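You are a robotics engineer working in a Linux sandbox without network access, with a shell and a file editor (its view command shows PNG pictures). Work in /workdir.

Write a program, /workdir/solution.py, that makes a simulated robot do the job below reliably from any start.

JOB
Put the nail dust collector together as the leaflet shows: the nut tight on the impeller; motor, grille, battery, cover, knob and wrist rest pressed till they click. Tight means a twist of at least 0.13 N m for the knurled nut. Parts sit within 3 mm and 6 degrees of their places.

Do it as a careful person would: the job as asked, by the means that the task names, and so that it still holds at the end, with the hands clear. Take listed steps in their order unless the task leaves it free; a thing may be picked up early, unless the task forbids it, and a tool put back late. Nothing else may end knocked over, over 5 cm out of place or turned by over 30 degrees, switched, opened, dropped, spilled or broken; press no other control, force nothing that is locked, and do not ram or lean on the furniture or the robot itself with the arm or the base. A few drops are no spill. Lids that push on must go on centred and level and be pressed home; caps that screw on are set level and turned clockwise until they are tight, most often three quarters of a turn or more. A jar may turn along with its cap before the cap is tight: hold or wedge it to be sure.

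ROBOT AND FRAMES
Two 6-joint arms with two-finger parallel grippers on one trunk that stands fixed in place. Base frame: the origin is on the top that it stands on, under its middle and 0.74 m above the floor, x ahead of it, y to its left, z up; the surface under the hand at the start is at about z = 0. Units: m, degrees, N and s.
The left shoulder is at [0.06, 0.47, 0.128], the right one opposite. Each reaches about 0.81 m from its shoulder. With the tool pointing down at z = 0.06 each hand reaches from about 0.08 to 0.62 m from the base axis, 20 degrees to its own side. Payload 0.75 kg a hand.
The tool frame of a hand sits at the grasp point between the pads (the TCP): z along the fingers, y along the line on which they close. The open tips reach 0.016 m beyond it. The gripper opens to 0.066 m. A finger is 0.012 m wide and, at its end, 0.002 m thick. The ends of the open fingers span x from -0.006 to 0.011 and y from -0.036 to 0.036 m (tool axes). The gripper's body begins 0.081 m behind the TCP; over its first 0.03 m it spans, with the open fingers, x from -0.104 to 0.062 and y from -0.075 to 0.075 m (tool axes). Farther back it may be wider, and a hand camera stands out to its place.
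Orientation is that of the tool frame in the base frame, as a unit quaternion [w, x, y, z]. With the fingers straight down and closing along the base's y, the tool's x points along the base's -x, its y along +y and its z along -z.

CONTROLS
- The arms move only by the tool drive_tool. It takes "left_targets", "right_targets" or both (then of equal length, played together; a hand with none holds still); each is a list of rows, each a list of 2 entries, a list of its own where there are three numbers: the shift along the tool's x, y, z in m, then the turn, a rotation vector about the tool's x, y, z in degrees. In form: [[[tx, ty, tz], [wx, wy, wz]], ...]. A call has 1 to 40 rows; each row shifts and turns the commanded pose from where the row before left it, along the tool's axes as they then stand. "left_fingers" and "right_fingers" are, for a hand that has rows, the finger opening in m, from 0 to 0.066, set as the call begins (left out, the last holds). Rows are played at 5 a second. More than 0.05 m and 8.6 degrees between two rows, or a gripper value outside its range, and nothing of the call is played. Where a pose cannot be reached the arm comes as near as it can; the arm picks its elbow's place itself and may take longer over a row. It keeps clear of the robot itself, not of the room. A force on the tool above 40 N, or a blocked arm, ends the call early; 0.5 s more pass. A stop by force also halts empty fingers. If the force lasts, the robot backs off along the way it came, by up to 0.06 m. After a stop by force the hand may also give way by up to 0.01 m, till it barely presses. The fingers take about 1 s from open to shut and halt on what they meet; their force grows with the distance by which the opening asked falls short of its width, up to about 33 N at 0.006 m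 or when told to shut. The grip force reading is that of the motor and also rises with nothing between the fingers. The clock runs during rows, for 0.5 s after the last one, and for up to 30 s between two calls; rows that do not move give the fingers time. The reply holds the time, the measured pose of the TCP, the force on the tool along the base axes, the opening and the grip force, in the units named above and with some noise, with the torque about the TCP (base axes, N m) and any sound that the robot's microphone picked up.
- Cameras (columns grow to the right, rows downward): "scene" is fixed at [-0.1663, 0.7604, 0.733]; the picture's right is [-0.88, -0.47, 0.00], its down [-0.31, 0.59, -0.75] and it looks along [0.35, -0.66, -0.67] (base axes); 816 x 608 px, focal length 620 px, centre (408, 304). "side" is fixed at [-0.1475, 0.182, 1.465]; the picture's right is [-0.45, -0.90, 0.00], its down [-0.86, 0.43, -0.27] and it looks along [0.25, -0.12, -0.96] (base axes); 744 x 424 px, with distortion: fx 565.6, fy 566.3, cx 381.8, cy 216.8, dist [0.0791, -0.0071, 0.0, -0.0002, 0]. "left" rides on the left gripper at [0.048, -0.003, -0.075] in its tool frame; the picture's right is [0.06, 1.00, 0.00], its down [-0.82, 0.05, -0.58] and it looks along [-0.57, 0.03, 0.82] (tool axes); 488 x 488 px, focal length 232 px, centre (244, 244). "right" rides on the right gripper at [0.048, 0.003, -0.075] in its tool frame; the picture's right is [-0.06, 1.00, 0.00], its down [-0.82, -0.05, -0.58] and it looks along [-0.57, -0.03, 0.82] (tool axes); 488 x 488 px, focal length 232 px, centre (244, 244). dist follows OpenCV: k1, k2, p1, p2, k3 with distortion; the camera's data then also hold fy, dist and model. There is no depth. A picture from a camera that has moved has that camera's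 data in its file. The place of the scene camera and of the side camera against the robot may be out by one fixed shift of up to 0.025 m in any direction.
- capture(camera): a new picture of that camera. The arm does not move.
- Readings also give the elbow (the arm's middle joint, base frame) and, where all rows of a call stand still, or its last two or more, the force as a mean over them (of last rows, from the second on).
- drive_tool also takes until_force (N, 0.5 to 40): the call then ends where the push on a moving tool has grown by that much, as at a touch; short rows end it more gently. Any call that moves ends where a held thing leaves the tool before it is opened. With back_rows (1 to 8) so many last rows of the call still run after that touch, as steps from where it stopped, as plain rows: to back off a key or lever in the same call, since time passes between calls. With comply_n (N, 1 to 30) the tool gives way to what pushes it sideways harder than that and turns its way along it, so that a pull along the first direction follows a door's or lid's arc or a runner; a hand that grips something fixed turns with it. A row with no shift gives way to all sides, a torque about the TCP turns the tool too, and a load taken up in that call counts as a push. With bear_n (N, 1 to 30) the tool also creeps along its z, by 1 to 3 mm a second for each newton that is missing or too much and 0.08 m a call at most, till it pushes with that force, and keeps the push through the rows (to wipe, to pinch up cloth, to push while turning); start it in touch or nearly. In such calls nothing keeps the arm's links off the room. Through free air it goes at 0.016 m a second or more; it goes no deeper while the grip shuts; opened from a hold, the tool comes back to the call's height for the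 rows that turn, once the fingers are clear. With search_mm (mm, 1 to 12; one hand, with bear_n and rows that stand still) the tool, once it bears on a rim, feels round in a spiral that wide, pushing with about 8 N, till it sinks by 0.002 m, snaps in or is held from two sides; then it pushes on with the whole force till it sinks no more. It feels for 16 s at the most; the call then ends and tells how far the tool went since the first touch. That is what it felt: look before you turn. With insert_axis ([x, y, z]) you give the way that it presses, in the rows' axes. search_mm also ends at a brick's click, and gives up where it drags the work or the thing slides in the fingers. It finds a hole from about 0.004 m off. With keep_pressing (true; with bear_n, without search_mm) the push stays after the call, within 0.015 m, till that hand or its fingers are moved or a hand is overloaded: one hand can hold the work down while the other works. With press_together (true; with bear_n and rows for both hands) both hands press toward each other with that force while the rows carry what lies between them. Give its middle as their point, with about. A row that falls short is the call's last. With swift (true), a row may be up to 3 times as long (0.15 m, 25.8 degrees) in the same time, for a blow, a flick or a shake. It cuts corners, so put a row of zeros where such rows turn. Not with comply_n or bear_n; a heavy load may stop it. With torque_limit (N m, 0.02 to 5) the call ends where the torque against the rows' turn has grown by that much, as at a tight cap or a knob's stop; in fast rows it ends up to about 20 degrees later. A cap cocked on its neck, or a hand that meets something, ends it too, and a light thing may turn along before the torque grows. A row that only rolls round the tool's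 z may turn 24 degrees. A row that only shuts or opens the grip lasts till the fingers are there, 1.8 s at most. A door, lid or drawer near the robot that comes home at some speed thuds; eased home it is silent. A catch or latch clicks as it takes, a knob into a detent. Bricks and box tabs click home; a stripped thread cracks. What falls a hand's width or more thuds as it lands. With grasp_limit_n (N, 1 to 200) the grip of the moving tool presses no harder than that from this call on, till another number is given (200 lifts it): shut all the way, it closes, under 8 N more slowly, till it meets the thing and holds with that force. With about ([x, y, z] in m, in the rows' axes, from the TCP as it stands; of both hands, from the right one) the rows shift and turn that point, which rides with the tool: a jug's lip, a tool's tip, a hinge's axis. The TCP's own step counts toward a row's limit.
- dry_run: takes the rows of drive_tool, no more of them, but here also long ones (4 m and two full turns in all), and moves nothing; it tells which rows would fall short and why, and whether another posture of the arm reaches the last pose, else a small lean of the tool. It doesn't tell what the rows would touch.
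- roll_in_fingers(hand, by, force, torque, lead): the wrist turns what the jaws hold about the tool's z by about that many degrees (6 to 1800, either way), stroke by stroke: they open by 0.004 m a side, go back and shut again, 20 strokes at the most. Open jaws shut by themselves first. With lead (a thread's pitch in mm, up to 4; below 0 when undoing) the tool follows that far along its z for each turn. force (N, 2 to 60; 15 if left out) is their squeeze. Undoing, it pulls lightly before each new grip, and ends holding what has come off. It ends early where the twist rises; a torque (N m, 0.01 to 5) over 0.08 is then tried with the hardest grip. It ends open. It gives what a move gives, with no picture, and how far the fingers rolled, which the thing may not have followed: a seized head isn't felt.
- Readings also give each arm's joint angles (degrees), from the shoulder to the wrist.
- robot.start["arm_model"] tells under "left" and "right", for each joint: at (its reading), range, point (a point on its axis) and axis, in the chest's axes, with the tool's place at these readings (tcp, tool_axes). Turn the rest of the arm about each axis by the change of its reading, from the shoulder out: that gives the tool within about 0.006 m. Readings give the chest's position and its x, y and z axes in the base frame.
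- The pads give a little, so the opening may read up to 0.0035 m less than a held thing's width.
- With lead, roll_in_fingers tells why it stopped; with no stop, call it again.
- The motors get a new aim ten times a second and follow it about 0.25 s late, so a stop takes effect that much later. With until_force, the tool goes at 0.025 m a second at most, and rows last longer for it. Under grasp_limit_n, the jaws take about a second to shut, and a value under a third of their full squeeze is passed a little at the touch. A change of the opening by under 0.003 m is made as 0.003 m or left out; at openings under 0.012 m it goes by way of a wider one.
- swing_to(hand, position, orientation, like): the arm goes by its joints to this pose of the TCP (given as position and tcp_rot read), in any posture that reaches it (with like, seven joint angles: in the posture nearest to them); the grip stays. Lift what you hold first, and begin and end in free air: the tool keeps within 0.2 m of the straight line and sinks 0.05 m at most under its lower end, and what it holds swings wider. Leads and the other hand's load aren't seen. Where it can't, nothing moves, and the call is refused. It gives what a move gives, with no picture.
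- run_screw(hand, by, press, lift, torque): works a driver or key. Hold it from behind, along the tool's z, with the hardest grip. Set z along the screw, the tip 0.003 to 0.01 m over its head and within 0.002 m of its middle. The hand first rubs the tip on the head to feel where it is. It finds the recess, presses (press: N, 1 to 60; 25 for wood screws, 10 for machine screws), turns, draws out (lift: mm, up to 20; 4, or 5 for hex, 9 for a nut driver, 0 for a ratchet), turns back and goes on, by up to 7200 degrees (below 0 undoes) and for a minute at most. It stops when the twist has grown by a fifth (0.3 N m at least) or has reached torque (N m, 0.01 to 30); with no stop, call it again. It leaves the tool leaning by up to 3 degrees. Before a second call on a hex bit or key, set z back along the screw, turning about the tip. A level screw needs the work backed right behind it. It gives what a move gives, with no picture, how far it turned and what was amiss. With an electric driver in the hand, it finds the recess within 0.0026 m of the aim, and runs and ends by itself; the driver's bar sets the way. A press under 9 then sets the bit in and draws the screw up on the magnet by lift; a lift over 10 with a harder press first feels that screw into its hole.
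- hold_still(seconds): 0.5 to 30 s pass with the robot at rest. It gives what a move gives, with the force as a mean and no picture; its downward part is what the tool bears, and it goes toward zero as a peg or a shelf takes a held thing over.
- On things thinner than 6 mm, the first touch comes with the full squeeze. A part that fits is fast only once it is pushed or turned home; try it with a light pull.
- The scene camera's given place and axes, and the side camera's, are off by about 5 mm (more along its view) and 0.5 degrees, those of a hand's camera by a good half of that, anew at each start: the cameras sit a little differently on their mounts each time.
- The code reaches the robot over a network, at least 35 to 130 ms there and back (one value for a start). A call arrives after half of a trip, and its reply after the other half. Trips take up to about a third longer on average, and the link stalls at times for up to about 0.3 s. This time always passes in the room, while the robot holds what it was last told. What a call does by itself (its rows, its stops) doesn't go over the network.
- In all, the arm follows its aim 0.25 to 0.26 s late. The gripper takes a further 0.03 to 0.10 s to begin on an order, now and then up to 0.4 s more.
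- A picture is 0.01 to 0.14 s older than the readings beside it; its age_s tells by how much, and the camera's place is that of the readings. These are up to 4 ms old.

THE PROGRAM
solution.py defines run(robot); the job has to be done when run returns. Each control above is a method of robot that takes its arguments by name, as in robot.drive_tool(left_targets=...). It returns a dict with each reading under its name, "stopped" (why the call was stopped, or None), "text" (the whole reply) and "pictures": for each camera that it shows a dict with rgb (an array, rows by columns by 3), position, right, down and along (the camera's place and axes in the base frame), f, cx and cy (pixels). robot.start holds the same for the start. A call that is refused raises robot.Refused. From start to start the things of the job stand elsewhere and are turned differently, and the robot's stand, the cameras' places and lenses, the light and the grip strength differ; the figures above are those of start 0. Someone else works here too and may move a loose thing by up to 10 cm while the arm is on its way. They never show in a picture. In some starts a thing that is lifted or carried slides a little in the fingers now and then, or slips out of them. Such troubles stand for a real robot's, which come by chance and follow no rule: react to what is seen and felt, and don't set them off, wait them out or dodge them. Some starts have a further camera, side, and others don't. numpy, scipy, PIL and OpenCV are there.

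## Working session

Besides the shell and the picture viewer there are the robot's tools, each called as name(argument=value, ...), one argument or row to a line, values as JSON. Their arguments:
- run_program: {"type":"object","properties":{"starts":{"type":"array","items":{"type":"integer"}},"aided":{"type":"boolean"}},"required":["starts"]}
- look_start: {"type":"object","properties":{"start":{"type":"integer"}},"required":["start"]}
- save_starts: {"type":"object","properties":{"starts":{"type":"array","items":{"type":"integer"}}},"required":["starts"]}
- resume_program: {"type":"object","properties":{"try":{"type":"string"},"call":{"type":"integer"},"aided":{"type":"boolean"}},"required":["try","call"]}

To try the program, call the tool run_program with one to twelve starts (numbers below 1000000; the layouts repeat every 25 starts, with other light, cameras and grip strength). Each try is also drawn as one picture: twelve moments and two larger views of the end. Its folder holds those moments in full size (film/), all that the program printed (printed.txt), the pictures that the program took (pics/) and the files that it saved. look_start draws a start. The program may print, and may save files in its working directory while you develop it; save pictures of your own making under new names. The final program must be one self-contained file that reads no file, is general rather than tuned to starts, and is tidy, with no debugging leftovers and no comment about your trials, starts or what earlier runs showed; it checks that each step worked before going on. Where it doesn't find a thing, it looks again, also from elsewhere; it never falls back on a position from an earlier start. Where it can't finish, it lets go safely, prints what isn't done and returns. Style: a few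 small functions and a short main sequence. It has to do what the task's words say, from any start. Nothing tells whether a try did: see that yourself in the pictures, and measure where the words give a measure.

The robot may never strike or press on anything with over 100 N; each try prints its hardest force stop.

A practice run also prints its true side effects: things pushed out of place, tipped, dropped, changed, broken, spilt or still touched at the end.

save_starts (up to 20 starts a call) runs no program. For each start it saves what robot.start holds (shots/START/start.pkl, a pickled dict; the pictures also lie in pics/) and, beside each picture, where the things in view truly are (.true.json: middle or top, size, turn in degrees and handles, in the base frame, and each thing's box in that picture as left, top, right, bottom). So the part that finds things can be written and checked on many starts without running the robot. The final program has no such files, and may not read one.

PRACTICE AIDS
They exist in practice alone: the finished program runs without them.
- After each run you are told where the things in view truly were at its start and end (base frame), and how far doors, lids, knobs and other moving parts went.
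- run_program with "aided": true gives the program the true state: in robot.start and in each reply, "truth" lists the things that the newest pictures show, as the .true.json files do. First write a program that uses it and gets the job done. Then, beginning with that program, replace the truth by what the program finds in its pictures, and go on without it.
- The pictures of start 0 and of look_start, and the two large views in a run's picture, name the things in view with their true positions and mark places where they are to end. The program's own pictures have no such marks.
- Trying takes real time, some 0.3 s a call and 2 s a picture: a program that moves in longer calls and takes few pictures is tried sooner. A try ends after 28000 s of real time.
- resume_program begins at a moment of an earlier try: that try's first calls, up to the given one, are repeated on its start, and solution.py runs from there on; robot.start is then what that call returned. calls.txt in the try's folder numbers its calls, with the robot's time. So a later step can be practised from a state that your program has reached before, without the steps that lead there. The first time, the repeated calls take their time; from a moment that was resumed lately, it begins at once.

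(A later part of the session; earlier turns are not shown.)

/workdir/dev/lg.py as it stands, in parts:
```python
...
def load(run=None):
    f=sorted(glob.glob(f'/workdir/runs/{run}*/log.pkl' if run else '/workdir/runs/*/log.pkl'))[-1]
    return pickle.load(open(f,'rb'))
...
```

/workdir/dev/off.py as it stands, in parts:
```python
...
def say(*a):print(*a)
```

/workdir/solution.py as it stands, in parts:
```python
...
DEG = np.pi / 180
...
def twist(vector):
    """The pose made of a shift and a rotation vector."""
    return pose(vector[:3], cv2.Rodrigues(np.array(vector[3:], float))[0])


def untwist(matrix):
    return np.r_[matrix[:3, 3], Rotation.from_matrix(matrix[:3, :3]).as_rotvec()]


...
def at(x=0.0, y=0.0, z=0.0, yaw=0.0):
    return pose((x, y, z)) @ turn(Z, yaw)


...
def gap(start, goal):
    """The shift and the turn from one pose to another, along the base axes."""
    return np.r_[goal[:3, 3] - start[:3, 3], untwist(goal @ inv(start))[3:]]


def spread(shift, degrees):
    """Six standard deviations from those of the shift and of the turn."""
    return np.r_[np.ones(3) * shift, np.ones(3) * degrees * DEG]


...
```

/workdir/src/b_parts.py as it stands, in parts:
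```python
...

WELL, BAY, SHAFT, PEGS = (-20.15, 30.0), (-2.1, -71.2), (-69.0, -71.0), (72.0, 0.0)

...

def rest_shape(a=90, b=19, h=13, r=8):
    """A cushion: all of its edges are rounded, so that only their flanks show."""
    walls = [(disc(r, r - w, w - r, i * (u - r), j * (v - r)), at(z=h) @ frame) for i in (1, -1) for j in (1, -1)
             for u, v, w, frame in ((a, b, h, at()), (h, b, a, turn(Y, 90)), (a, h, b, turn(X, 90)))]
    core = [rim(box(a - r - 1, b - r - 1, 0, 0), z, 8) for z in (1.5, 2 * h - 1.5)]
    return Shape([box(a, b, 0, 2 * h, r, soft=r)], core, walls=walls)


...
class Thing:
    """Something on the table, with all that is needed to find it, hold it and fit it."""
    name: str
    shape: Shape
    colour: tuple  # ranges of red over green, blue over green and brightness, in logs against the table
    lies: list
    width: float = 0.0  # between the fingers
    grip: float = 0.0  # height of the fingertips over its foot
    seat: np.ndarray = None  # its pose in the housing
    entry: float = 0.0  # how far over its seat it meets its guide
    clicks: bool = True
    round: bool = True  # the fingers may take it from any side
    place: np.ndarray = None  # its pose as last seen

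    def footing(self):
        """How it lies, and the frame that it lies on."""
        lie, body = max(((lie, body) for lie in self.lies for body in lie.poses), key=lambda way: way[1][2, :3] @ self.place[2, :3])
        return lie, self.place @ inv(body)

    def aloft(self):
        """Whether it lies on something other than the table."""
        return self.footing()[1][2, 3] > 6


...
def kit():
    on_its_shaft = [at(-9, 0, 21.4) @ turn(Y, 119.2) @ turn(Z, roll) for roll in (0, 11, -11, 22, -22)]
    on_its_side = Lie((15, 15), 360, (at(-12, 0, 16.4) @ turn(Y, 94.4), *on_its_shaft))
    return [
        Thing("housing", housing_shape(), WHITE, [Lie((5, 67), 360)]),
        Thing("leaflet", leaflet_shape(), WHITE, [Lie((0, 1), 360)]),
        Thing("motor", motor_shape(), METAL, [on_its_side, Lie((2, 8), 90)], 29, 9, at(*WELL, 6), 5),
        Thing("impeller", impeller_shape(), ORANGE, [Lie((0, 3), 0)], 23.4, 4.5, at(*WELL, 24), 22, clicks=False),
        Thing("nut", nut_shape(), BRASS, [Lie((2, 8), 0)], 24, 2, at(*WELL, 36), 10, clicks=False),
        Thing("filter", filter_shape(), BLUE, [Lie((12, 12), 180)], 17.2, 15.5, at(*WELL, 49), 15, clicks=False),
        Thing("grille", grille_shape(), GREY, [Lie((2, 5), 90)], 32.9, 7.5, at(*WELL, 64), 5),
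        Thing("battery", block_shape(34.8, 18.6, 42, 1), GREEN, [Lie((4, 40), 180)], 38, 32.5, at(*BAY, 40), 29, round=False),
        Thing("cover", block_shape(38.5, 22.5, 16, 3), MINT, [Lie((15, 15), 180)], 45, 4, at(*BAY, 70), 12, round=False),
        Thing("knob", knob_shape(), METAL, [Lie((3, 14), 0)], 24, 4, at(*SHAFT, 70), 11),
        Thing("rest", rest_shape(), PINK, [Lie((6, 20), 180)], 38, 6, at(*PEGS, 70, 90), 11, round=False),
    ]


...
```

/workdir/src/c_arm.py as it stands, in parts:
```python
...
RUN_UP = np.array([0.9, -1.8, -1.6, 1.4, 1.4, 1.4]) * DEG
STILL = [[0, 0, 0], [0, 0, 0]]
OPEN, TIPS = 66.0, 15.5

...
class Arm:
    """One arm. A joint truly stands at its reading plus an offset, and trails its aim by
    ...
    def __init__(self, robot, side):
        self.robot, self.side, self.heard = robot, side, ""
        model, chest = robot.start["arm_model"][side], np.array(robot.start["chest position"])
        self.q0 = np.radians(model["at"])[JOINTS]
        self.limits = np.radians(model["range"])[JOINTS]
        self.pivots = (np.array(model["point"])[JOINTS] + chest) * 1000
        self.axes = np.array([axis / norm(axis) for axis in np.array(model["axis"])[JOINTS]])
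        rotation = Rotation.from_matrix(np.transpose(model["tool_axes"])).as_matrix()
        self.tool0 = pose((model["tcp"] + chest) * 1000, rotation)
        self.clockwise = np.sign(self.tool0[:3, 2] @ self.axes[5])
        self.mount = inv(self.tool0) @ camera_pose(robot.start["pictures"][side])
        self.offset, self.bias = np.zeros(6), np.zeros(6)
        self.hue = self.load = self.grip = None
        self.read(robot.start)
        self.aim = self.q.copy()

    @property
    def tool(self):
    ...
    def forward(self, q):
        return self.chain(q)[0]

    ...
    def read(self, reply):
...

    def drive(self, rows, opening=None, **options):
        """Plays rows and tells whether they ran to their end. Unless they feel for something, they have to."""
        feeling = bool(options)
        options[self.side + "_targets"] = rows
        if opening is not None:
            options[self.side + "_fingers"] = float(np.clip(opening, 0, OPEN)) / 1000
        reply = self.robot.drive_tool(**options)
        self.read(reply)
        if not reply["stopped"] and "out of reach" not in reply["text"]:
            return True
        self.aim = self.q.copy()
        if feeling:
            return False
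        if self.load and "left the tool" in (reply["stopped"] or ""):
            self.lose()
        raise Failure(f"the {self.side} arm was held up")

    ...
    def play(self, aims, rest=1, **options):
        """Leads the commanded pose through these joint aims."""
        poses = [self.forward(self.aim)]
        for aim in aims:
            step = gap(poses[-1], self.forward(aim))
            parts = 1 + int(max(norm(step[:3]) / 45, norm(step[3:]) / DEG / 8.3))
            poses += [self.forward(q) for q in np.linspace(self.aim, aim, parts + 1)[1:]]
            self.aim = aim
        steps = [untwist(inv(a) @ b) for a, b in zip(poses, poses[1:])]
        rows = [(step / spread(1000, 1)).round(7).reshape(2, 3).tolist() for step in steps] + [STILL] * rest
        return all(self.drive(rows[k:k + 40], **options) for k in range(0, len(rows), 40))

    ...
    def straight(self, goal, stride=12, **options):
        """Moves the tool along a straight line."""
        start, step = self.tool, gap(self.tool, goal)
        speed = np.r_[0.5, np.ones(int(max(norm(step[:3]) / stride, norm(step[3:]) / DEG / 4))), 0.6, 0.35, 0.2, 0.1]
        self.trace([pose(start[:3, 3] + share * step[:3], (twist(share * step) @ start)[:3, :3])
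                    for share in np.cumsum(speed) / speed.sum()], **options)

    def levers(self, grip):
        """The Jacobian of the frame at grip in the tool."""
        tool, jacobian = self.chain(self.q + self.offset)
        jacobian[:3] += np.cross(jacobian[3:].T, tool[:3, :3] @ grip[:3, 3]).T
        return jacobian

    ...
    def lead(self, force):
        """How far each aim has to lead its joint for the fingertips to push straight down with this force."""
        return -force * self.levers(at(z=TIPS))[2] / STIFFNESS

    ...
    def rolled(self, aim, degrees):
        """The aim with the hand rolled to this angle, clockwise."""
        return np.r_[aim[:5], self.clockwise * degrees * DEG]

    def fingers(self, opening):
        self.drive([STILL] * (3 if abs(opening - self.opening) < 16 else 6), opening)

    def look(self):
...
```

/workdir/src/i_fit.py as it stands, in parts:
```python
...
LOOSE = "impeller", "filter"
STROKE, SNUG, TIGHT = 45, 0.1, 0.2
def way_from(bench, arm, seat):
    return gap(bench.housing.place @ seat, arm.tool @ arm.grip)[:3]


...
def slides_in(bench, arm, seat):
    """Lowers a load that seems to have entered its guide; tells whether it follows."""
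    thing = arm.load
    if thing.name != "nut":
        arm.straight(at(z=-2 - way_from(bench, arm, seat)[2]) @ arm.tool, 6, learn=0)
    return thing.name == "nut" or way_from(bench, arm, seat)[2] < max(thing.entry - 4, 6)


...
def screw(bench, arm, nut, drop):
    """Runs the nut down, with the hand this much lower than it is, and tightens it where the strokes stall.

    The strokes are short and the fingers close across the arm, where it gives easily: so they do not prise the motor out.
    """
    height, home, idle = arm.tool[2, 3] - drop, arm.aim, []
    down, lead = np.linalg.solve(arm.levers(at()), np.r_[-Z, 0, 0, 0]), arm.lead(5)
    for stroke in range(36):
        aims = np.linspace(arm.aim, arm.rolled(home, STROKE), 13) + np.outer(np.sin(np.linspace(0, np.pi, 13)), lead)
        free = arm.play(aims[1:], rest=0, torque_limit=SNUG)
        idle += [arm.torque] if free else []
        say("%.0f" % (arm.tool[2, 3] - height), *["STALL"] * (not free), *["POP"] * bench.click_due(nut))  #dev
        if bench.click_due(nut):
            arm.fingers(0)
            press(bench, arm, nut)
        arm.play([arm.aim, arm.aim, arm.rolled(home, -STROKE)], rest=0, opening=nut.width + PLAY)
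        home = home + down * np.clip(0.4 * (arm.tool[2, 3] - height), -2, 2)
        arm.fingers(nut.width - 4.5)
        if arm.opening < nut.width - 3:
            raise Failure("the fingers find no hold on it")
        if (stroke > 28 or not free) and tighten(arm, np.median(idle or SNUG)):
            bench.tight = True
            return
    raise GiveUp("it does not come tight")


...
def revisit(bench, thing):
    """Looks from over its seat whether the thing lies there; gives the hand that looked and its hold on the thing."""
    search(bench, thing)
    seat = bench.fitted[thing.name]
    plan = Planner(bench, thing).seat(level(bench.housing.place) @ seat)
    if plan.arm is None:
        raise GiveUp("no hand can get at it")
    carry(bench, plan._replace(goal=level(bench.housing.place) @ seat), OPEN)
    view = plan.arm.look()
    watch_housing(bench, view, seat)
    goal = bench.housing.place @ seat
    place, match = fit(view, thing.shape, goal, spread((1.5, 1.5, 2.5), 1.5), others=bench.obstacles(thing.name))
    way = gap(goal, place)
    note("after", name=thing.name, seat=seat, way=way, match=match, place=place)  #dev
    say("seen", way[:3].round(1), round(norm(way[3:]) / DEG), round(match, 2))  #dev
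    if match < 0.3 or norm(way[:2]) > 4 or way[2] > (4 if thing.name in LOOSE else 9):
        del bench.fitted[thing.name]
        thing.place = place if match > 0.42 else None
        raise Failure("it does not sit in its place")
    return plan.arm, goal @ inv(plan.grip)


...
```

```bash
cd /workdir; python - <<'EOF'
def sub(p,a,b):
    s=open(p).read();assert s.count(a)==1,(p,a,s.count(a));open(p,'w').write(s.replace(a,b))
c='src/c_arm.py'
sub(c,"STILL = [[0, 0, 0], [0, 0, 0]]\n","GRAIN = spread(0.1, 0.01)\nSTILL = [[0, 0, 0], [0, 0, 0]]\n")
sub(c,"        self.aim = self.q.copy()\n\n    @property","        self.aim, self.excess = self.q.copy(), np.eye(4)\n\n    @property")
sub(c,"def drive(self, rows, opening=None, **options):","def drive(self, rows, opening=None, squeeze=200, **options):")
sub(c,"""            options[self.side + "_fingers"] = float(np.clip(opening, 0, OPEN)) / 1000
""","""            options.update({self.side + "_fingers": float(np.clip(opening, 0, OPEN)) / 1000, "grasp_limit_n": squeeze})
""")
sub(c,'''        """Leads the commanded pose through these joint aims."""
        poses = [self.forward(self.aim)]
        for aim in aims:
            step = gap(poses[-1], self.forward(aim))
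            parts = 1 + int(max(norm(step[:3]) / 45, norm(step[3:]) / DEG / 8.3))
            poses += [self.forward(q) for q in np.linspace(self.aim, aim, parts + 1)[1:]]
            self.aim = aim
        steps = [untwist(inv(a) @ b) for a, b in zip(poses, poses[1:])]
        rows = [(step / spread(1000, 1)).round(7).reshape(2, 3).tolist() for step in steps] + [STILL] * rest
''','''        """Leads the commanded pose through these joint aims. The robot rounds each row; the next makes up for it."""
        rows = []
        for aim in aims:
            step = gap(self.forward(self.aim), self.forward(aim))
            parts = 1 + int(max(norm(step[:3]) / 45, norm(step[3:]) / DEG / 8.3))
            for q in np.linspace(self.aim, aim, parts + 1)[1:]:
                wanted = inv(self.forward(self.aim) @ self.excess) @ self.forward(q)
                step = np.round(untwist(wanted) / GRAIN) * GRAIN
                rows.append((step / spread(1000, 1)).round(4).reshape(2, 3).tolist())
                self.aim, self.excess = q, inv(wanted) @ twist(step)
        rows += [STILL] * rest
''')
sub(c,"""    def fingers(self, opening):
        self.drive([STILL] * (3 if abs(opening - self.opening) < 16 else 6), opening)
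""","""    def fingers(self, opening, squeeze=200):
        self.drive([STILL] * (3 if abs(opening - self.opening) < 16 else 6), opening, squeeze)
""")
b='src/b_parts.py'
sub(b,"(-69.0, -71.0), (72.0, 0.0)","(-69.0, -71.0), (71.0, 0.0)")
sub(b,"def rest_shape(a=90,","def rest_shape(a=92,")
sub(b,"    clicks: bool = True\n","    sunk: float = 0.0  # how far over its seat it stays at most when it is lowered into that\n    clicks: bool = True\n")
for x,y in(("at(*WELL, 6), 5)","at(*WELL, 6), 5, 4)"),("24), 22,","24), 22, 18,"),("36), 10,","36), 10, 10,"),("49), 15,","49), 15, 4,"),("64), 5)","64), 5, 2)"),("40), 29,","40), 29, 20,"),("70), 12,","70), 12, 7,"),("70), 11),","70), 11, 7),"),("90), 11,","90), 11, 6,")):sub(b,x,y)
i='src/i_fit.py'
sub(i,'''    thing = arm.load
    if thing.name != "nut":
        arm.straight(at(z=-2 - way_from(bench, arm, seat)[2]) @ arm.tool, 6, learn=0)
    return thing.name == "nut" or way_from(bench, arm, seat)[2] < max(thing.entry - 4, 6)
''','''    if arm.load.name == "nut":
        return True
    arm.straight(at(z=-2 - way_from(bench, arm, seat)[2]) @ arm.tool, 6, learn=0)
    say("in", way_from(bench, arm, seat).round(1))  #dev
    return way_from(bench, arm, seat)[2] < arm.load.sunk
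''')
sub(i,"(4 if thing.name in LOOSE else 9)","(1.2 if thing.name in LOOSE else 9)")
sub(i,'''    down, lead = np.linalg.solve(arm.levers(at()), np.r_[-Z, 0, 0, 0]), arm.lead(5)
    for stroke in range(36):
        aims = np.linspace(arm.aim, arm.rolled(home, STROKE), 13) + np.outer(np.sin(np.linspace(0, np.pi, 13)), lead)
        free = arm.play(aims[1:], rest=0, torque_limit=SNUG)
''','''    down = np.linalg.solve(arm.levers(at()), np.r_[-Z, 0, 0, 0])
    for stroke in range(48):
        squeeze = 7 if 0 < stroke < 20 else 18
        push = np.outer(np.sin(np.linspace(0, np.pi, 13)), arm.lead(squeeze / 4))
        aims = np.linspace(arm.aim, arm.rolled(home, STROKE), 13) + push
        free = arm.play(aims[1:], rest=0, opening=0, squeeze=squeeze, torque_limit=SNUG)
''')
sub(i,"arm.fingers(nut.width - 4.5)","arm.fingers(0, 4)")
sub(i,"(stroke > 28 or not free)","(stroke > 28 and stroke % 2 or not free)")
EOF
sed -n '/^def kit/,/^    \]/p' src/b_parts.py; dev/mk.sh src/[a-i]*.py; python dev/names.py solution.py | tail -3
cat > dev/t55.py <<'EOF'
exec(open('/workdir/dev/off.py').read())
class R(Stub):
    def drive_tool(s,**kw):
        for row in kw['left_targets']:
            assert norm(row[0])<=.05 and norm(row[1])<=8.6
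            s.C=s.C@twist(np.r_[np.round(row[0],4)*1e3,np.round(row[1],2)*DEG])
        s.last=kw;return {**s.start,'stopped':None,'text':''}
r=R();r.start=pickle.load(open('/workdir/shots/0/start.pkl','rb'));a=Arm(r,'left');r.C=a.forward(a.aim);h=a.aim
t=time.time()
for k in range(30):
    a.play([a.rolled(h,45)+.01]);a.play([a.rolled(h,-45)])
print(gap(r.C,a.forward(a.aim))/spread(1,1),time.time()-t,r.last)
EOF
python dev/t55.py
```

```text
def kit():
    on_its_shaft = [at(-9, 0, 21.4) @ turn(Y, 119.2) @ turn(Z, roll) for roll in (0, 11, -11, 22, -22)]
    on_its_side = Lie((15, 15), 360, (at(-12, 0, 16.4) @ turn(Y, 94.4), *on_its_shaft))
    return [
        Thing("housing", housing_shape(), WHITE, [Lie((5, 67), 360)]),
        Thing("leaflet", leaflet_shape(), WHITE, [Lie((0, 1), 360)]),
        Thing("motor", motor_shape(), METAL, [on_its_side, Lie((2, 8), 90)], 29, 9, at(*WELL, 6), 5, 4),
        Thing("impeller", impeller_shape(), ORANGE, [Lie((0, 3), 0)], 23.4, 4.5, at(*WELL, 24), 22, 18, clicks=False),
        Thing("nut", nut_shape(), BRASS, [Lie((2, 8), 0)], 24, 2, at(*WELL, 36), 10, 10, clicks=False),
        Thing("filter", filter_shape(), BLUE, [Lie((12, 12), 180)], 17.2, 15.5, at(*WELL, 49), 15, 4, clicks=False),
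        Thing("grille", grille_shape(), GREY, [Lie((2, 5), 90)], 32.9, 7.5, at(*WELL, 64), 5, 2),
        Thing("battery", block_shape(34.8, 18.6, 42, 1), GREEN, [Lie((4, 40), 180)], 38, 32.5, at(*BAY, 40), 29, 20, round=False),
        Thing("cover", block_shape(38.5, 22.5, 16, 3), MINT, [Lie((15, 15), 180)], 45, 4, at(*BAY, 70), 12, 7, round=False),
        Thing("knob", knob_shape(), METAL, [Lie((3, 14), 0)], 24, 4, at(*SHAFT, 70), 11, 7),
        Thing("rest", rest_shape(), PINK, [Lie((6, 20), 180)], 38, 6, at(*PEGS, 70, 90), 11, 6, round=False),
    ]
1538 solution.py
unused globals ['os']
unused methods ['__getattr__']
long lines [231, 268, 835, 1475, 1532, 1533, 1535, 1536]
[-0.04 -0.03 -0.04  0.   -0.    0.  ] 0.5482103824615479 {'left_targets': [[[0.0003, 0.0006, -0.0007], [-0.14, -0.09, -8.19]], [[0.0002, 0.0006, -0.0007], [-0.13, -0.11, -8.2]], [[0.0001, 0.0007, -0.0007], [-0.12, -0.12, -8.19]], [[0.0001, 0.0007, -0.0007], [-0.09, -0.14, -8.2]], [[-0.0001, 0.0006, -0.0007], [-0.08, -0.15, -8.19]], [[-0.0001, 0.0007, -0.0007], [-0.05, -0.15, -8.2]], [[-0.0002, 0.0006, -0.0007], [-0.03, -0.17, -8.19]], [[-0.0003, 0.0006, -0.0007], [-0.01, -0.16, -8.2]], [[-0.0004, 0.0005, -0.0007], [0.01, -0.17, -8.19]], [[-0.0005, 0.0005, -0.0008], [0.04, -0.15, -8.2]], [[-0.0005, 0.0004, -0.0007], [0.06, -0.15, -8.19]], [[0, 0, 0], [0, 0, 0]]]}
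```

run_program(
  starts=[1,2,6,8,13,14,3,7],
  aided=true,
)

```text
start 1: the program ran to its end; ended at 1235 s after 564 calls; force stops 0; side effects: none; picture: runs/023_start1/film.png
truly, at the start (base frame, m): fan impeller middle [0.399, 0.176, 0.006], turned 173.0 degrees; pleated filter middle [0.229, 0.186, 0.013], turned 11.0 degrees; fan motor middle [0.167, -0.239, 0.015], turned 165.0 degrees; knurled nut middle [0.444, 0.002, 0.005], turned 162.0 degrees; intake grille middle [0.355, 0.364, 0.009], turned -15.0 degrees; battery pack middle [0.083, -0.184, 0.021], turned 95.0 degrees; battery cover middle [0.299, -0.226, 0.008], turned -80.0 degrees; fan knob middle [0.116, -0.352, 0.008], turned 61.0 degrees; wrist rest middle [0.448, -0.341, 0.013], turned 53.0 degrees; dust collector housing middle [0.26, -0.05, 0.041], turned -90.0 degrees; dust collector leaflet middle [0.592, 0.015, 0.133], turned -96.0 degrees
truly, at the end (base frame, m): fan impeller middle [0.24, -0.018, 0.03], turned 145.0 degrees; pleated filter middle [0.24, -0.019, 0.061], turned 90.0 degrees; fan motor middle [0.24, -0.018, 0.026], turned -1.0 degrees; knurled nut middle [0.24, -0.018, 0.041], turned 121.0 degrees; intake grille middle [0.24, -0.018, 0.072], turned -90.0 degrees; battery pack middle [0.258, -0.12, 0.061], turned 90.0 degrees; battery cover middle [0.258, -0.12, 0.078], turned -90.0 degrees; fan knob middle [0.191, -0.119, 0.078], turned 60.0 degrees; wrist rest middle [0.331, -0.049, 0.083], turned 90.0 degrees

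motor r 8.3 via 146; 
motor r 4.4  182; tap [-0.8 -0.5 -2.5]; in [-1.1 0.1 -0.7]; p 18;  snap; 
impeller l 0.4  234; tap [-0.4 0.9 -6.4]; in [-0.1 0.4 -1. ]; seen [0.5 0.6 -1.8] 1 0.75;  ; 
nut l 4.3 via 312; 
nut l 2.3  340; gauge [0.4 -1.2 -2.4]; tap [-0.3 0.7 -3.9]; 4; -0; -1; -2; -2; -2; -2; -1; -1; -0; 0; 0; -1; -0; -0; 0; 1; -1; -1; -1; -1; -1; -1; -1; -1 STALL; tighten [0.19 0.17 0.1 -0.07 0.07 0.14 0.12 0.18 0.19 0.25 0.22] 0.08 22.2;  ; 
filter l 0.5  685; tap [0.4 -1.1 -3. ]; in [0.5 -1.1 0.2]; seen [0.1 -0.8 -1.1] 0 0.76;  ; 
grille l 0.3  766; Trouble with the grille: it slipped out of the fingers.

SEARCH; 
grille l 0.3  853; tap [-0.5 0.6 0.1]; tap [0.4 -2.2 -2.5]; in [-0. -3.  2.5]; tap [-0.1 0.2 -3.7]; in [0.3 -0.2 1. ]; p 18; p 27; thudsnap ; 
battery r 0.8  1005; tap [-0.7 -0.5 -10.5]; in [0.1 -0.  2.5]; p 18;  snap; 
cover r 0.4  1078; tap [-0.4 -0.5 -7.5]; in [-0.1 0.2 1.1]; p 18;  snap; 
knob r 2.0  1131; tap [0.4 -0.7 -6.6]; in [0.2 -0.  0.4]; p 18;  snap; 
rest r 0.2  1174; tap [-0.3 -1.3 -7.7]; in [0.4 -0.4 0.2]; p 18; p 27;  snap; 
calls 564 time 1235 cpu 155 MB 375

start 2: the program ran to its end; ended at 1071 s after 472 calls; force stops 0; side effects: none; picture: runs/023_start2/film.png
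truly, at the start (base frame, m): fan impeller middle [0.388, 0.235, 0.006], turned -97.0 degrees; pleated filter middle [0.208, 0.275, 0.013], turned 161.0 degrees; fan motor middle [0.406, -0.141, 0.015], turned -76.0 degrees; knurled nut middle [0.271, -0.41, 0.005], turned 12.0 degrees; intake grille middle [0.4, 0.428, 0.009], turned -160.0 degrees; battery pack middle [0.14, -0.171, 0.021], turned 84.0 degrees; battery cover middle [0.231, -0.219, 0.008], turned -165.0 degrees; fan knob middle [0.225, -0.363, 0.008], turned -46.0 degrees; wrist rest middle [0.454, -0.285, 0.013], turned -5.0 degrees; dust collector housing middle [0.26, 0.0, 0.041], turned -90.0 degrees; dust collector leaflet middle [0.6, -0.008, 0.133], turned -91.0 degrees
truly, at the end (base frame, m): fan impeller middle [0.237, 0.027, 0.03], turned -106.0 degrees; pleated filter middle [0.238, 0.027, 0.061], turned 91.0 degrees; fan motor middle [0.237, 0.027, 0.026], turned -87.0 degrees; knurled nut middle [0.237, 0.027, 0.041], turned 54.0 degrees; intake grille middle [0.237, 0.027, 0.072], turned -179.0 degrees; battery pack middle [0.258, -0.073, 0.061], turned 91.0 degrees; battery cover middle [0.257, -0.073, 0.078], turned 91.0 degrees; fan knob middle [0.19, -0.075, 0.078], turned 0.0 degrees; wrist rest middle [0.329, -0.001, 0.083], turned 91.0 degrees

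motor r 8.7 via 143; Trouble with the motor: it has been moved.

motor r 9.5 via 173; 
motor r 4.6  218; tap [-0.7 0.3 -5.3]; in [-0.8 0.7 -1.3]; p 18;  snap; 
impeller l 0.2  294; tap [-0.1 0.9 -7.1]; in [-0.  0.5 -1.6]; seen [0.2 0.1 -1.8] 1 0.66;  ; 
nut r 2.4  351; gauge [0.4 1.3 -2.6]; tap [-0.2 -0.7 -4. ]; 5; -1; -3; -3; -3; -2; -1; -0; 0; 0; 0; 0; -0; -0; 0; 0; -0; -1; -1; -0; -0; -0; 1; -0; -1 STALL; tighten [0.19 0.17 0.21 0.15 0.13 0.12 0.13 0.17 0.18 0.22 0.19 0.22] 0.11 22.7;  ; 
filter l 0.1  692; tap [-0.3 0.6 -7.2]; in [0.3 0.6 -1. ]; seen [0.6 -0.5 -1.3] 1 0.8;  ; 
grille l 0.1  752; tap [0.1 0.3 -2.8]; in [0.3 0.1 2. ]; p 18; p 27; snap ; 
battery r 0.7  817; tap [-1.3 -0.3 -5.5]; in [-0.5 -0.1 4.3]; p 18;  snap; 
cover r 0.5  896; tap [-0.3 -0.6 -5.8]; in [-0.3 0.  0.4]; p 18;  snap; 
knob r 0.0  934; tap [-0.1 -0.2 -7.8]; in [-0.1 0.4 0.3]; p 18;  snap; 
rest r 0.7  1004; tap [-0.7 0. -5.5]; in [-0.5 0.7 0.1]; p 18; p 27;  snap; 
calls 472 time 1071 cpu 123 MB 372

start 6: the program ran to its end; ended at 1102 s after 459 calls; force stops 1, the hardest at 43 N; side effects: none; picture: runs/023_start6/film.png
truly, at the start (base frame, m): fan impeller middle [0.421, 0.205, 0.006], turned -107.0 degrees; pleated filter middle [0.191, 0.205, 0.013], turned -92.0 degrees; fan motor middle [0.153, -0.117, 0.015], turned -127.0 degrees; knurled nut middle [0.272, -0.385, 0.005], turned 41.0 degrees; intake grille middle [0.284, 0.394, 0.009], turned 85.0 degrees; battery pack middle [0.319, -0.205, 0.021], turned 65.0 degrees; battery cover middle [0.475, -0.049, 0.008], turned 105.0 degrees; fan knob middle [0.068, -0.218, 0.008], turned 142.0 degrees; wrist rest middle [0.443, -0.352, 0.013], turned -109.0 degrees; dust collector housing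 middle [0.31, 0.0, 0.041], turned -90.0 degrees; dust collector leaflet middle [0.653, 0.043, 0.133], turned -93.0 degrees
truly, at the end (base frame, m): fan impeller middle [0.291, 0.03, 0.03], turned 136.0 degrees; pleated filter middle [0.291, 0.03, 0.061], turned -90.0 degrees; fan motor middle [0.291, 0.031, 0.026], turned 178.0 degrees; knurled nut middle [0.291, 0.031, 0.041], turned 72.0 degrees; intake grille middle [0.291, 0.028, 0.075], turned 0.0 degrees; battery pack middle [0.319, -0.205, 0.021], turned 65.0 degrees; battery cover middle [0.475, -0.049, 0.008], turned 105.0 degrees; fan knob middle [0.068, -0.218, 0.008], turned 142.0 degrees; wrist rest middle [0.443, -0.352, 0.013], turned -109.0 degrees

motor r 8.5 via 147; 
motor r 4.9  189; tap [-1. -1.1 1. ]; tap [-0.6 -1.6 2.7]; tap [0.7 1.4 -6.5]; in [0.9 1.9 -1.7]; p 18;  snap; 
impeller l 0.2  343; tap [-0.7 0.5 -6.8]; in [0.  0.2 -0.9]; seen [-0.1 0. -1.9] 1 0.65;  ; 
nut r 3.0  417; gauge [0.5 1.4 -2.7]; tap [-0.2 -0.7 -3.7]; 5 POP; p 18; p 27; p 35; -2 POP; p 18; p 27; -3; 0; 1; 0; 1; 1; 0; 1; -2; -2; -1; 0; 1; 1; 1; 2; 2; 2 POP; p 18; 1; -1; -1; -3; -3 STALL; tighten [0.26 0.25 0.29] 0.09 23.0; p 18;  popsnappopsnappopsnappopsnap; 
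filter l 0.0  789; tap [-0.2 0.5 -5.7]; in [0.1 -0.2 -0.1]; seen [0.5 -0.5 -1.2] 1 0.77;  ; 
grille l 0.1  854; tap [0. -2.4 -2.1]; in [0.1 -3.  2.4]; tap [0.3 2.3 -2.5]; in [0.5 2.1 2.5]; tap [-0.2 -2.3 -2.4]; in [-0.1 -2.8 2. ]; p 18; p 27; p 35; seen [0.3 -3.3 2.2] 3 0.78; p 18; p 27; p 35; poke [-1.1 7.8 12.2]; seen [0.3 -3.4 2.1] 3 0.79; p 18; p 27; p 35; poke [1.1 10.7 11.4]; seen [0.3 -3.4 2.1] 3 0.78; p 18; p 27; p 35; poke [-3.  9.4 11.5]; Not done: grille, battery, cover, knob, rest (it does not click).

calls 459 time 1102 cpu 125 MB 372

start 8: the program ran to its end; ended at 421 s after 153 calls; force stops 1, the hardest at 44 N; side effects: none; picture: runs/023_start8/film.png
truly, at the start (base frame, m): fan impeller middle [0.402, 0.208, 0.006], turned -158.0 degrees; pleated filter middle [0.216, 0.31, 0.013], turned 16.0 degrees; fan motor middle [0.095, -0.093, 0.015], turned 6.0 degrees; knurled nut middle [0.026, -0.121, 0.005], turned 49.0 degrees; intake grille middle [0.427, 0.428, 0.009], turned 19.0 degrees; battery pack middle [0.244, -0.435, 0.021], turned 41.0 degrees; battery cover middle [0.298, -0.212, 0.008], turned -118.0 degrees; fan knob middle [0.159, -0.258, 0.008], turned -8.0 degrees; wrist rest middle [0.431, -0.117, 0.013], turned -102.0 degrees; dust collector housing middle [0.26, 0.0, 0.041], turned -90.0 degrees; dust collector leaflet middle [0.6, -0.012, 0.133], turned -88.0 degrees
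truly, at the end (base frame, m): fan impeller middle [0.402, 0.208, 0.006], turned -158.0 degrees; pleated filter middle [0.216, 0.31, 0.013], turned 16.0 degrees; fan motor middle [0.24, 0.031, 0.029], turned -180.0 degrees; knurled nut middle [0.026, -0.121, 0.005], turned 49.0 degrees; intake grille middle [0.427, 0.428, 0.009], turned 19.0 degrees; battery pack middle [0.244, -0.435, 0.021], turned 41.0 degrees; battery cover middle [0.298, -0.212, 0.008], turned -118.0 degrees; fan knob middle [0.159, -0.258, 0.008], turned -8.0 degrees; wrist rest middle [0.431, -0.117, 0.013], turned -102.0 degrees

motor r 9.0 via 146; 
motor r 4.6  187; tap [-0.4 -1.1 -3.3]; in [-0.4 -1.  1.6]; p 18; p 27; p 35; seen [-0.7 0.8 3.7] 3 0.73; p 18; p 27; p 35; poke [-2.  5.9 11.3]; seen [-0.9 0.5 1.8] 2 0.66; p 18; p 27; p 35; poke [0.1 2.8 12.7]; seen [-1.  0.6 1.9] 3 0.68; p 18; p 27; p 35; poke [1.3 3.8 12. ]; Not done: motor, impeller, nut, filter, grille, battery, cover, knob, rest (it does not click).

calls 153 time 421 cpu 101 MB 374

start 13: the program ran to its end; ended at 1033 s after 467 calls; force stops 0; side effects: none; picture: runs/023_start13/film.png
truly, at the start (base frame, m): fan impeller middle [0.34, 0.206, 0.006], turned -79.0 degrees; pleated filter middle [0.178, 0.249, 0.013], turned 17.0 degrees; fan motor middle [0.307, -0.325, 0.015], turned 52.0 degrees; knurled nut middle [0.104, -0.164, 0.005], turned 178.0 degrees; intake grille middle [0.375, 0.382, 0.009], turned 106.0 degrees; battery pack middle [0.219, -0.347, 0.021], turned -141.0 degrees; battery cover middle [0.022, -0.248, 0.008], turned 43.0 degrees; fan knob middle [0.331, -0.208, 0.008], turned 44.0 degrees; wrist rest middle [0.361, -0.066, 0.013], turned 88.0 degrees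; dust collector housing middle [0.21, 0.0, 0.041], turned -90.0 degrees; dust collector leaflet middle [0.519, 0.015, 0.133], turned -90.0 degrees
truly, at the end (base frame, m): fan impeller middle [0.188, 0.027, 0.03], turned 118.0 degrees; pleated filter middle [0.187, 0.027, 0.061], turned 91.0 degrees; fan motor middle [0.187, 0.027, 0.026], turned 0.0 degrees; knurled nut middle [0.187, 0.027, 0.041], turned 136.0 degrees; intake grille middle [0.187, 0.027, 0.072], turned 91.0 degrees; battery pack middle [0.208, -0.073, 0.062], turned 91.0 degrees; battery cover middle [0.208, -0.073, 0.078], turned -89.0 degrees; fan knob middle [0.141, -0.075, 0.078], turned 74.0 degrees; wrist rest middle [0.279, -0.001, 0.083], turned 91.0 degrees

motor r 7.5 via 144; 
motor r 4.4  187; Trouble with the motor: it has been moved.

motor r 4.5  202; tap [-0.5 0.6 -7.5]; in [-0.9 1.4 -0.9]; p 18; p 27;  snap; 
impeller l 0.3  269; tap [0.  0.9 -6.2]; in [0.1 0.3 -0.8]; seen [0.1 0.2 -1.8] 1 0.64;  ; 
nut r 2.2  317; gauge [0.4 1. -2.2]; tap [-0.2 -0.3 -4.2]; 5; -1; -1; -1; -2; -3; -3; -1; -1; -0; -1; -1; -0; 1; -0; 1; -0 POP; p 18; -1; -2; -1; 0; -1; -0; -0; -0 STALL; tighten [0.19 0.19 0.24 0.14 0.12 0.11 0.09 0.08 0.12 0.13 0.11 0.11 0.14 0.13 0.13 0.17 0.19 0.14 0.2 0.2 0.16 0.27] 0.09 22.5;  popsnap; 
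filter l 0.3  711; tap [-0.1 0.5 -8.1]; in [0.5 -0.1 -1.1]; seen [0.2 0.7 0.2] 2 0.69;  ; 
grille l 0.1  768; tap [0.4 0.2 -4.9]; in [0.5 0. -0.2]; p 18; p 27; snap ; 
battery r 0.9  827; tap [-0.7 -0.3 -6.6]; in [-0.1 -0.  3.6]; p 18;  snap; 
cover r 0.4  869; tap [-0.7 0. -5.6]; in [-0.4 0.3 1.1]; p 18;  snap; 
knob r 0.0  906; tap [-0.2 -0. -6.7]; in [-0.  0.1 1.9]; p 18; p 27;  snap; 
rest r 3.2  967; tap [-0.4 -0.5 -6. ]; in [0.1 0.3 0.4]; p 18; p 27;  snap; 
calls 467 time 1033 cpu 120 MB 376

start 14: the program ran to its end; ended at 1106 s after 512 calls; force stops 0; side effects: none; picture: runs/023_start14/film.png
truly, at the start (base frame, m): fan impeller middle [0.409, 0.337, 0.006], turned 15.0 degrees; pleated filter middle [0.092, 0.223, 0.013], turned 166.0 degrees; fan motor middle [0.085, 0.052, 0.015], turned 161.0 degrees; knurled nut middle [0.23, -0.106, 0.005], turned 149.0 degrees; intake grille middle [0.359, 0.581, 0.009], turned -48.0 degrees; battery pack middle [0.478, 0.131, 0.021], turned 143.0 degrees; battery cover middle [0.296, -0.295, 0.008], turned -139.0 degrees; fan knob middle [0.299, -0.075, 0.008], turned -44.0 degrees; wrist rest middle [0.434, -0.162, 0.013], turned -89.0 degrees; dust collector housing middle [0.31, 0.1, 0.041], turned -90.0 degrees; dust collector leaflet middle [0.643, 0.117, 0.133], turned -92.0 degrees
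truly, at the end (base frame, m): fan impeller middle [0.29, 0.13, 0.03], turned -16.0 degrees; pleated filter middle [0.29, 0.13, 0.061], turned -90.0 degrees; fan motor middle [0.29, 0.13, 0.026], turned -2.0 degrees; knurled nut middle [0.29, 0.13, 0.041], turned 146.0 degrees; intake grille middle [0.29, 0.13, 0.072], turned -90.0 degrees; battery pack middle [0.308, 0.029, 0.061], turned -90.0 degrees; battery cover middle [0.308, 0.029, 0.078], turned 90.0 degrees; fan knob middle [0.241, 0.029, 0.078], turned -29.0 degrees; wrist rest middle [0.381, 0.1, 0.083], turned -90.0 degrees

motor r 12.0 via 143; 
motor l 4.5  189; Trouble with the motor: it has been moved.

motor l 4.8  213; tap [0.4 -0. -4. ]; in [0.7 0.3 0.1]; p 18; snap ; 
impeller l 0.3  263; tap [0.5 0.2 -6.3]; in [0.3 0.1 -1.4]; seen [0.4 -0.4 -1.8] 0 0.72;  ; 
nut r 2.3 via 328; 
nut l 2.2  367; gauge [0.6 -0.9 -2.1]; tap [-0.3 0.5 -3.8]; 5 POP; p 18; p 27; p 35; -2; -1; -1; -0; 1; 0; 1; 1; 0; 0; -0; -0; 0; -0; -0; -0; -0; -1; -0; -0; -0; -0; -1; -0 STALL; tighten [0.16 0.11 0.16 0.17 0.17 0.22 0.2 0.16 0.15 0.14 0.16 0.05 0.11 0.1 0.06 0.03 0.07 0.  0.02 0.12 0.08 0.17 0.27 0.26] 0.1 22.3; -1 POP; p 18; -0 STALL POP; p 18; tighten [0.15 -0.01 0.05 0.19 0.31 0.33] 0.1 22.3; p 18; popsnappopsnappopsnappopsnap ; 
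filter l 0.2  731; tap [-0.3 0.3 -7.2]; in [0.1 -0.5 -0.9]; seen [0.3 -0.4 -0.6] 2 0.73;  ; 
grille l 0.0  776; tap [-0.6 0.5 -3.7]; in [-0.5 0.1 0.8]; p 18; p 27; snap ; 
battery l 1.1  828; tap [-0.7 0.4 -4.8]; in [-0.6 0.3 6.6]; p 18; snap ; 
cover r 2.9  894; tap [-0.2 -0.5 -5.8]; in [0.1 0.6 0.5]; p 18;  snap; 
knob r 0.4  955; tap [-0.9 -1.9 -2.6]; in [0. -0.1 0.8]; p 18;  snap; 
rest r 5.3  1026; tap [-0.3 -0.6 -7.7]; in [-0.1 -0.  1. ]; p 18; p 27;  snap; 
calls 512 time 1106 cpu 141 MB 375

start 3: the program ran to its end; ended at 1122 s after 512 calls; force stops 1, the hardest at 44 N; side effects: none; picture: runs/023_start3/film.png
truly, at the start (base frame, m): fan impeller middle [0.334, 0.3, 0.006], turned -1.0 degrees; pleated filter middle [0.085, 0.206, 0.013], turned -88.0 degrees; fan motor middle [0.141, -0.112, 0.015], turned 22.0 degrees; knurled nut middle [0.464, 0.025, 0.005], turned 128.0 degrees; intake grille middle [0.337, 0.495, 0.009], turned 74.0 degrees; battery pack middle [0.085, -0.034, 0.021], turned -8.0 degrees; battery cover middle [0.317, -0.239, 0.008], turned -41.0 degrees; fan knob middle [0.101, -0.223, 0.008], turned 29.0 degrees; wrist rest middle [0.421, -0.107, 0.013], turned 167.0 degrees; dust collector housing middle [0.31, 0.1, 0.041], turned -90.0 degrees; dust collector leaflet middle [0.654, 0.056, 0.133], turned -93.0 degrees
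truly, at the end (base frame, m): fan impeller middle [0.29, 0.131, 0.03], turned 164.0 degrees; pleated filter middle [0.29, 0.13, 0.061], turned -90.0 degrees; fan motor middle [0.29, 0.13, 0.026], turned -1.0 degrees; knurled nut middle [0.29, 0.13, 0.041], turned 88.0 degrees; intake grille middle [0.29, 0.13, 0.072], turned 0.0 degrees; battery pack middle [0.308, 0.029, 0.061], turned -90.0 degrees; battery cover middle [0.308, 0.029, 0.078], turned -90.0 degrees; fan knob middle [0.241, 0.029, 0.078], turned 29.0 degrees; wrist rest middle [0.381, 0.1, 0.083], turned -90.0 degrees

motor r 8.5 via 144; 
motor l 5.2  194; tap [-0.1 0.3 -1.8]; tap [-1.  1.9 -4.3]; in [-0.4 1.3 0.2]; p 18; snap ; 
impeller l 0.5  279; tap [-0.5 0.8 -7.4]; in [0.2 -0.2 -0.7]; seen [0.4 -0.6 -1.8] 0 0.74;  ; 
nut l 5.3 via 334; 
nut l 2.2  366; gauge [0.6 -0.9 -2.1]; tap [-0.3 0.4 -4. ]; 5; 1; 1 POP; p 18; p 27; p 35; -3; -3; -2; -2; -2; -2; -1; -1; -0; 0; 0; 0; 0; 0; 1; 0; 0; -0; -0; -1; -1; -0 STALL; tighten [0.16 0.15 0.17 0.2 0.18 0.22 0.25] 0.08 22.3; popsnap ; 
filter l 0.0  706; tap [-0.4 0.8 -4.8]; in [-0.2 0.3 -0.3]; seen [0. -0.6 -0.9] 1 0.75;  ; 
grille l 0.0  757; tap [-0.8 0.6 -3.9]; in [-0.4 0.1 1. ]; p 18; p 27; snap ; 
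battery r 5.4  822; tap [-0.9 -0.1 -6.2]; in [0.4 0.5 5.9]; p 18;  snap; 
cover r 1.8  879; tap [0.6 0.2 -5.3]; in [0.7 0.9 1.2]; p 18;  snap; 
knob r 0.4  927; tap [-0.6 -0.6 -3.3]; in [-0.1 0.1 0.7]; p 18;  snap; 
rest r 5.1  989; tap [0.2 -0.4 -2.5]; in [1.1 -0.4 8. ]; tap [-0.1 1.5 -0.8]; tap [0.  0.1 -0.9]; tap [-0.4 1. -0.9]; p 18; p 27; p 35; search; in [0.6 -0.2 1. ]; p 18; p 27;  snap; 
calls 512 time 1122 cpu 135 MB 377

start 7: the program ran to its end; ended at 1197 s after 530 calls; force stops 2, the hardest at 40 N; side effects: none; picture: runs/023_start7/film.png
truly, at the start (base frame, m): fan impeller middle [0.446, 0.09, 0.006], turned -85.0 degrees; pleated filter middle [0.14, 0.102, 0.013], turned 96.0 degrees; fan motor middle [0.467, -0.178, 0.015], turned -38.0 degrees; knurled nut middle [0.442, -0.439, 0.005], turned 48.0 degrees; intake grille middle [0.302, 0.328, 0.009], turned 73.0 degrees; battery pack middle [0.308, -0.515, 0.021], turned 174.0 degrees; battery cover middle [0.061, -0.258, 0.008], turned 87.0 degrees; fan knob middle [0.137, -0.324, 0.008], turned 179.0 degrees; wrist rest middle [0.31, -0.337, 0.013], turned 17.0 degrees; dust collector housing middle [0.31, -0.1, 0.041], turned -90.0 degrees; dust collector leaflet middle [0.627, -0.163, 0.133], turned -93.0 degrees
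truly, at the end (base frame, m): fan impeller middle [0.29, -0.07, 0.03], turned 101.0 degrees; pleated filter middle [0.29, -0.07, 0.061], turned 90.0 degrees; fan motor middle [0.29, -0.07, 0.026], turned 0.0 degrees; knurled nut middle [0.29, -0.07, 0.041], turned 80.0 degrees; intake grille middle [0.29, -0.07, 0.072], turned 0.0 degrees; battery pack middle [0.309, -0.171, 0.061], turned -90.0 degrees; battery cover middle [0.308, -0.171, 0.078], turned -90.0 degrees; fan knob middle [0.241, -0.171, 0.078], turned 149.0 degrees; wrist rest middle [0.431, -0.051, 0.019], turned 88.0 degrees; dust collector housing middle [0.31, -0.1, 0.041], turned -90.0 degrees

motor r 8.5 via 143; 
motor r 4.4  187; tap [-0.8 -0.7 -2.5]; in [-0.3 0.9 -1.7]; p 18;  snap; 
impeller l 1.8  255; tap [-0.3 1. -4.4]; in [0.1 0.1 0.1]; seen [0.3 -0.1 -1.7] 1 0.7;  ; 
nut r 2.2  319; gauge [0.5 0.6 -1.7]; tap [-0.1 -0.5 -4.2]; 4; 1; -0 POP; p 18; p 27; p 35; -3; -2; -1; -1; -0; 0; 0; 1; 0; 0; 0; -0; -0; -0; -0; -0; 0; -0; -1; -1; -1; -1 STALL; tighten [0.1 0.09 0.15 0.15 0.15 0.2 0.19 0.19 0.2 0.2 0.23] 0.07 22.4;  popsnap; 
filter r 1.3  675; tap [-0.2 -0.8 -4.7]; in [0.3 -0.2 -0.5]; seen [0.1 -0.6 -0.1] 2 0.67;  ; 
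grille l 1.7  751; tap [-0.3 -1.3 -2.5]; in [0. -3.2 2.4]; tap [-0.8 -0.8 -2.8]; in [-0.5 -0.9 0.2]; p 18; p 27; snap ; 
battery r 0.8  850; tap [-1.5 0. -5.1]; in [-0.5 0.  3. ]; p 18;  snap; 
cover r 0.7  912; tap [-1.  0.3 -6.5]; in [-0.  0.6 1.1]; p 18;  snap; 
knob r 0.0  954; tap [-0.1 -0.1 -6.4]; in [-0.  0.1 1.9]; p 18; p 27;  snap; 
rest r 0.1  1009; tap [0. -0.2 -2.1]; in [2.1 1.3 4.1]; p 18; p 27; p 35; seen [2.9 0.1 1.8] 1 0.42; p 18; p 27; p 35; poke [-2.6 -1.9 24.4]; seen [-1.1 0.  5.8] 2 0.37; p 18; p 27; p 35; poke [-3. -3.9 -5.1]; seen [-0.9 -0.  7.6] 0 0.68; p 18; p 27; p 35; poke [-4. -5.6 -5.3]; Not done: rest (it does not click).

calls 530 time 1197 cpu 113 MB 375
```

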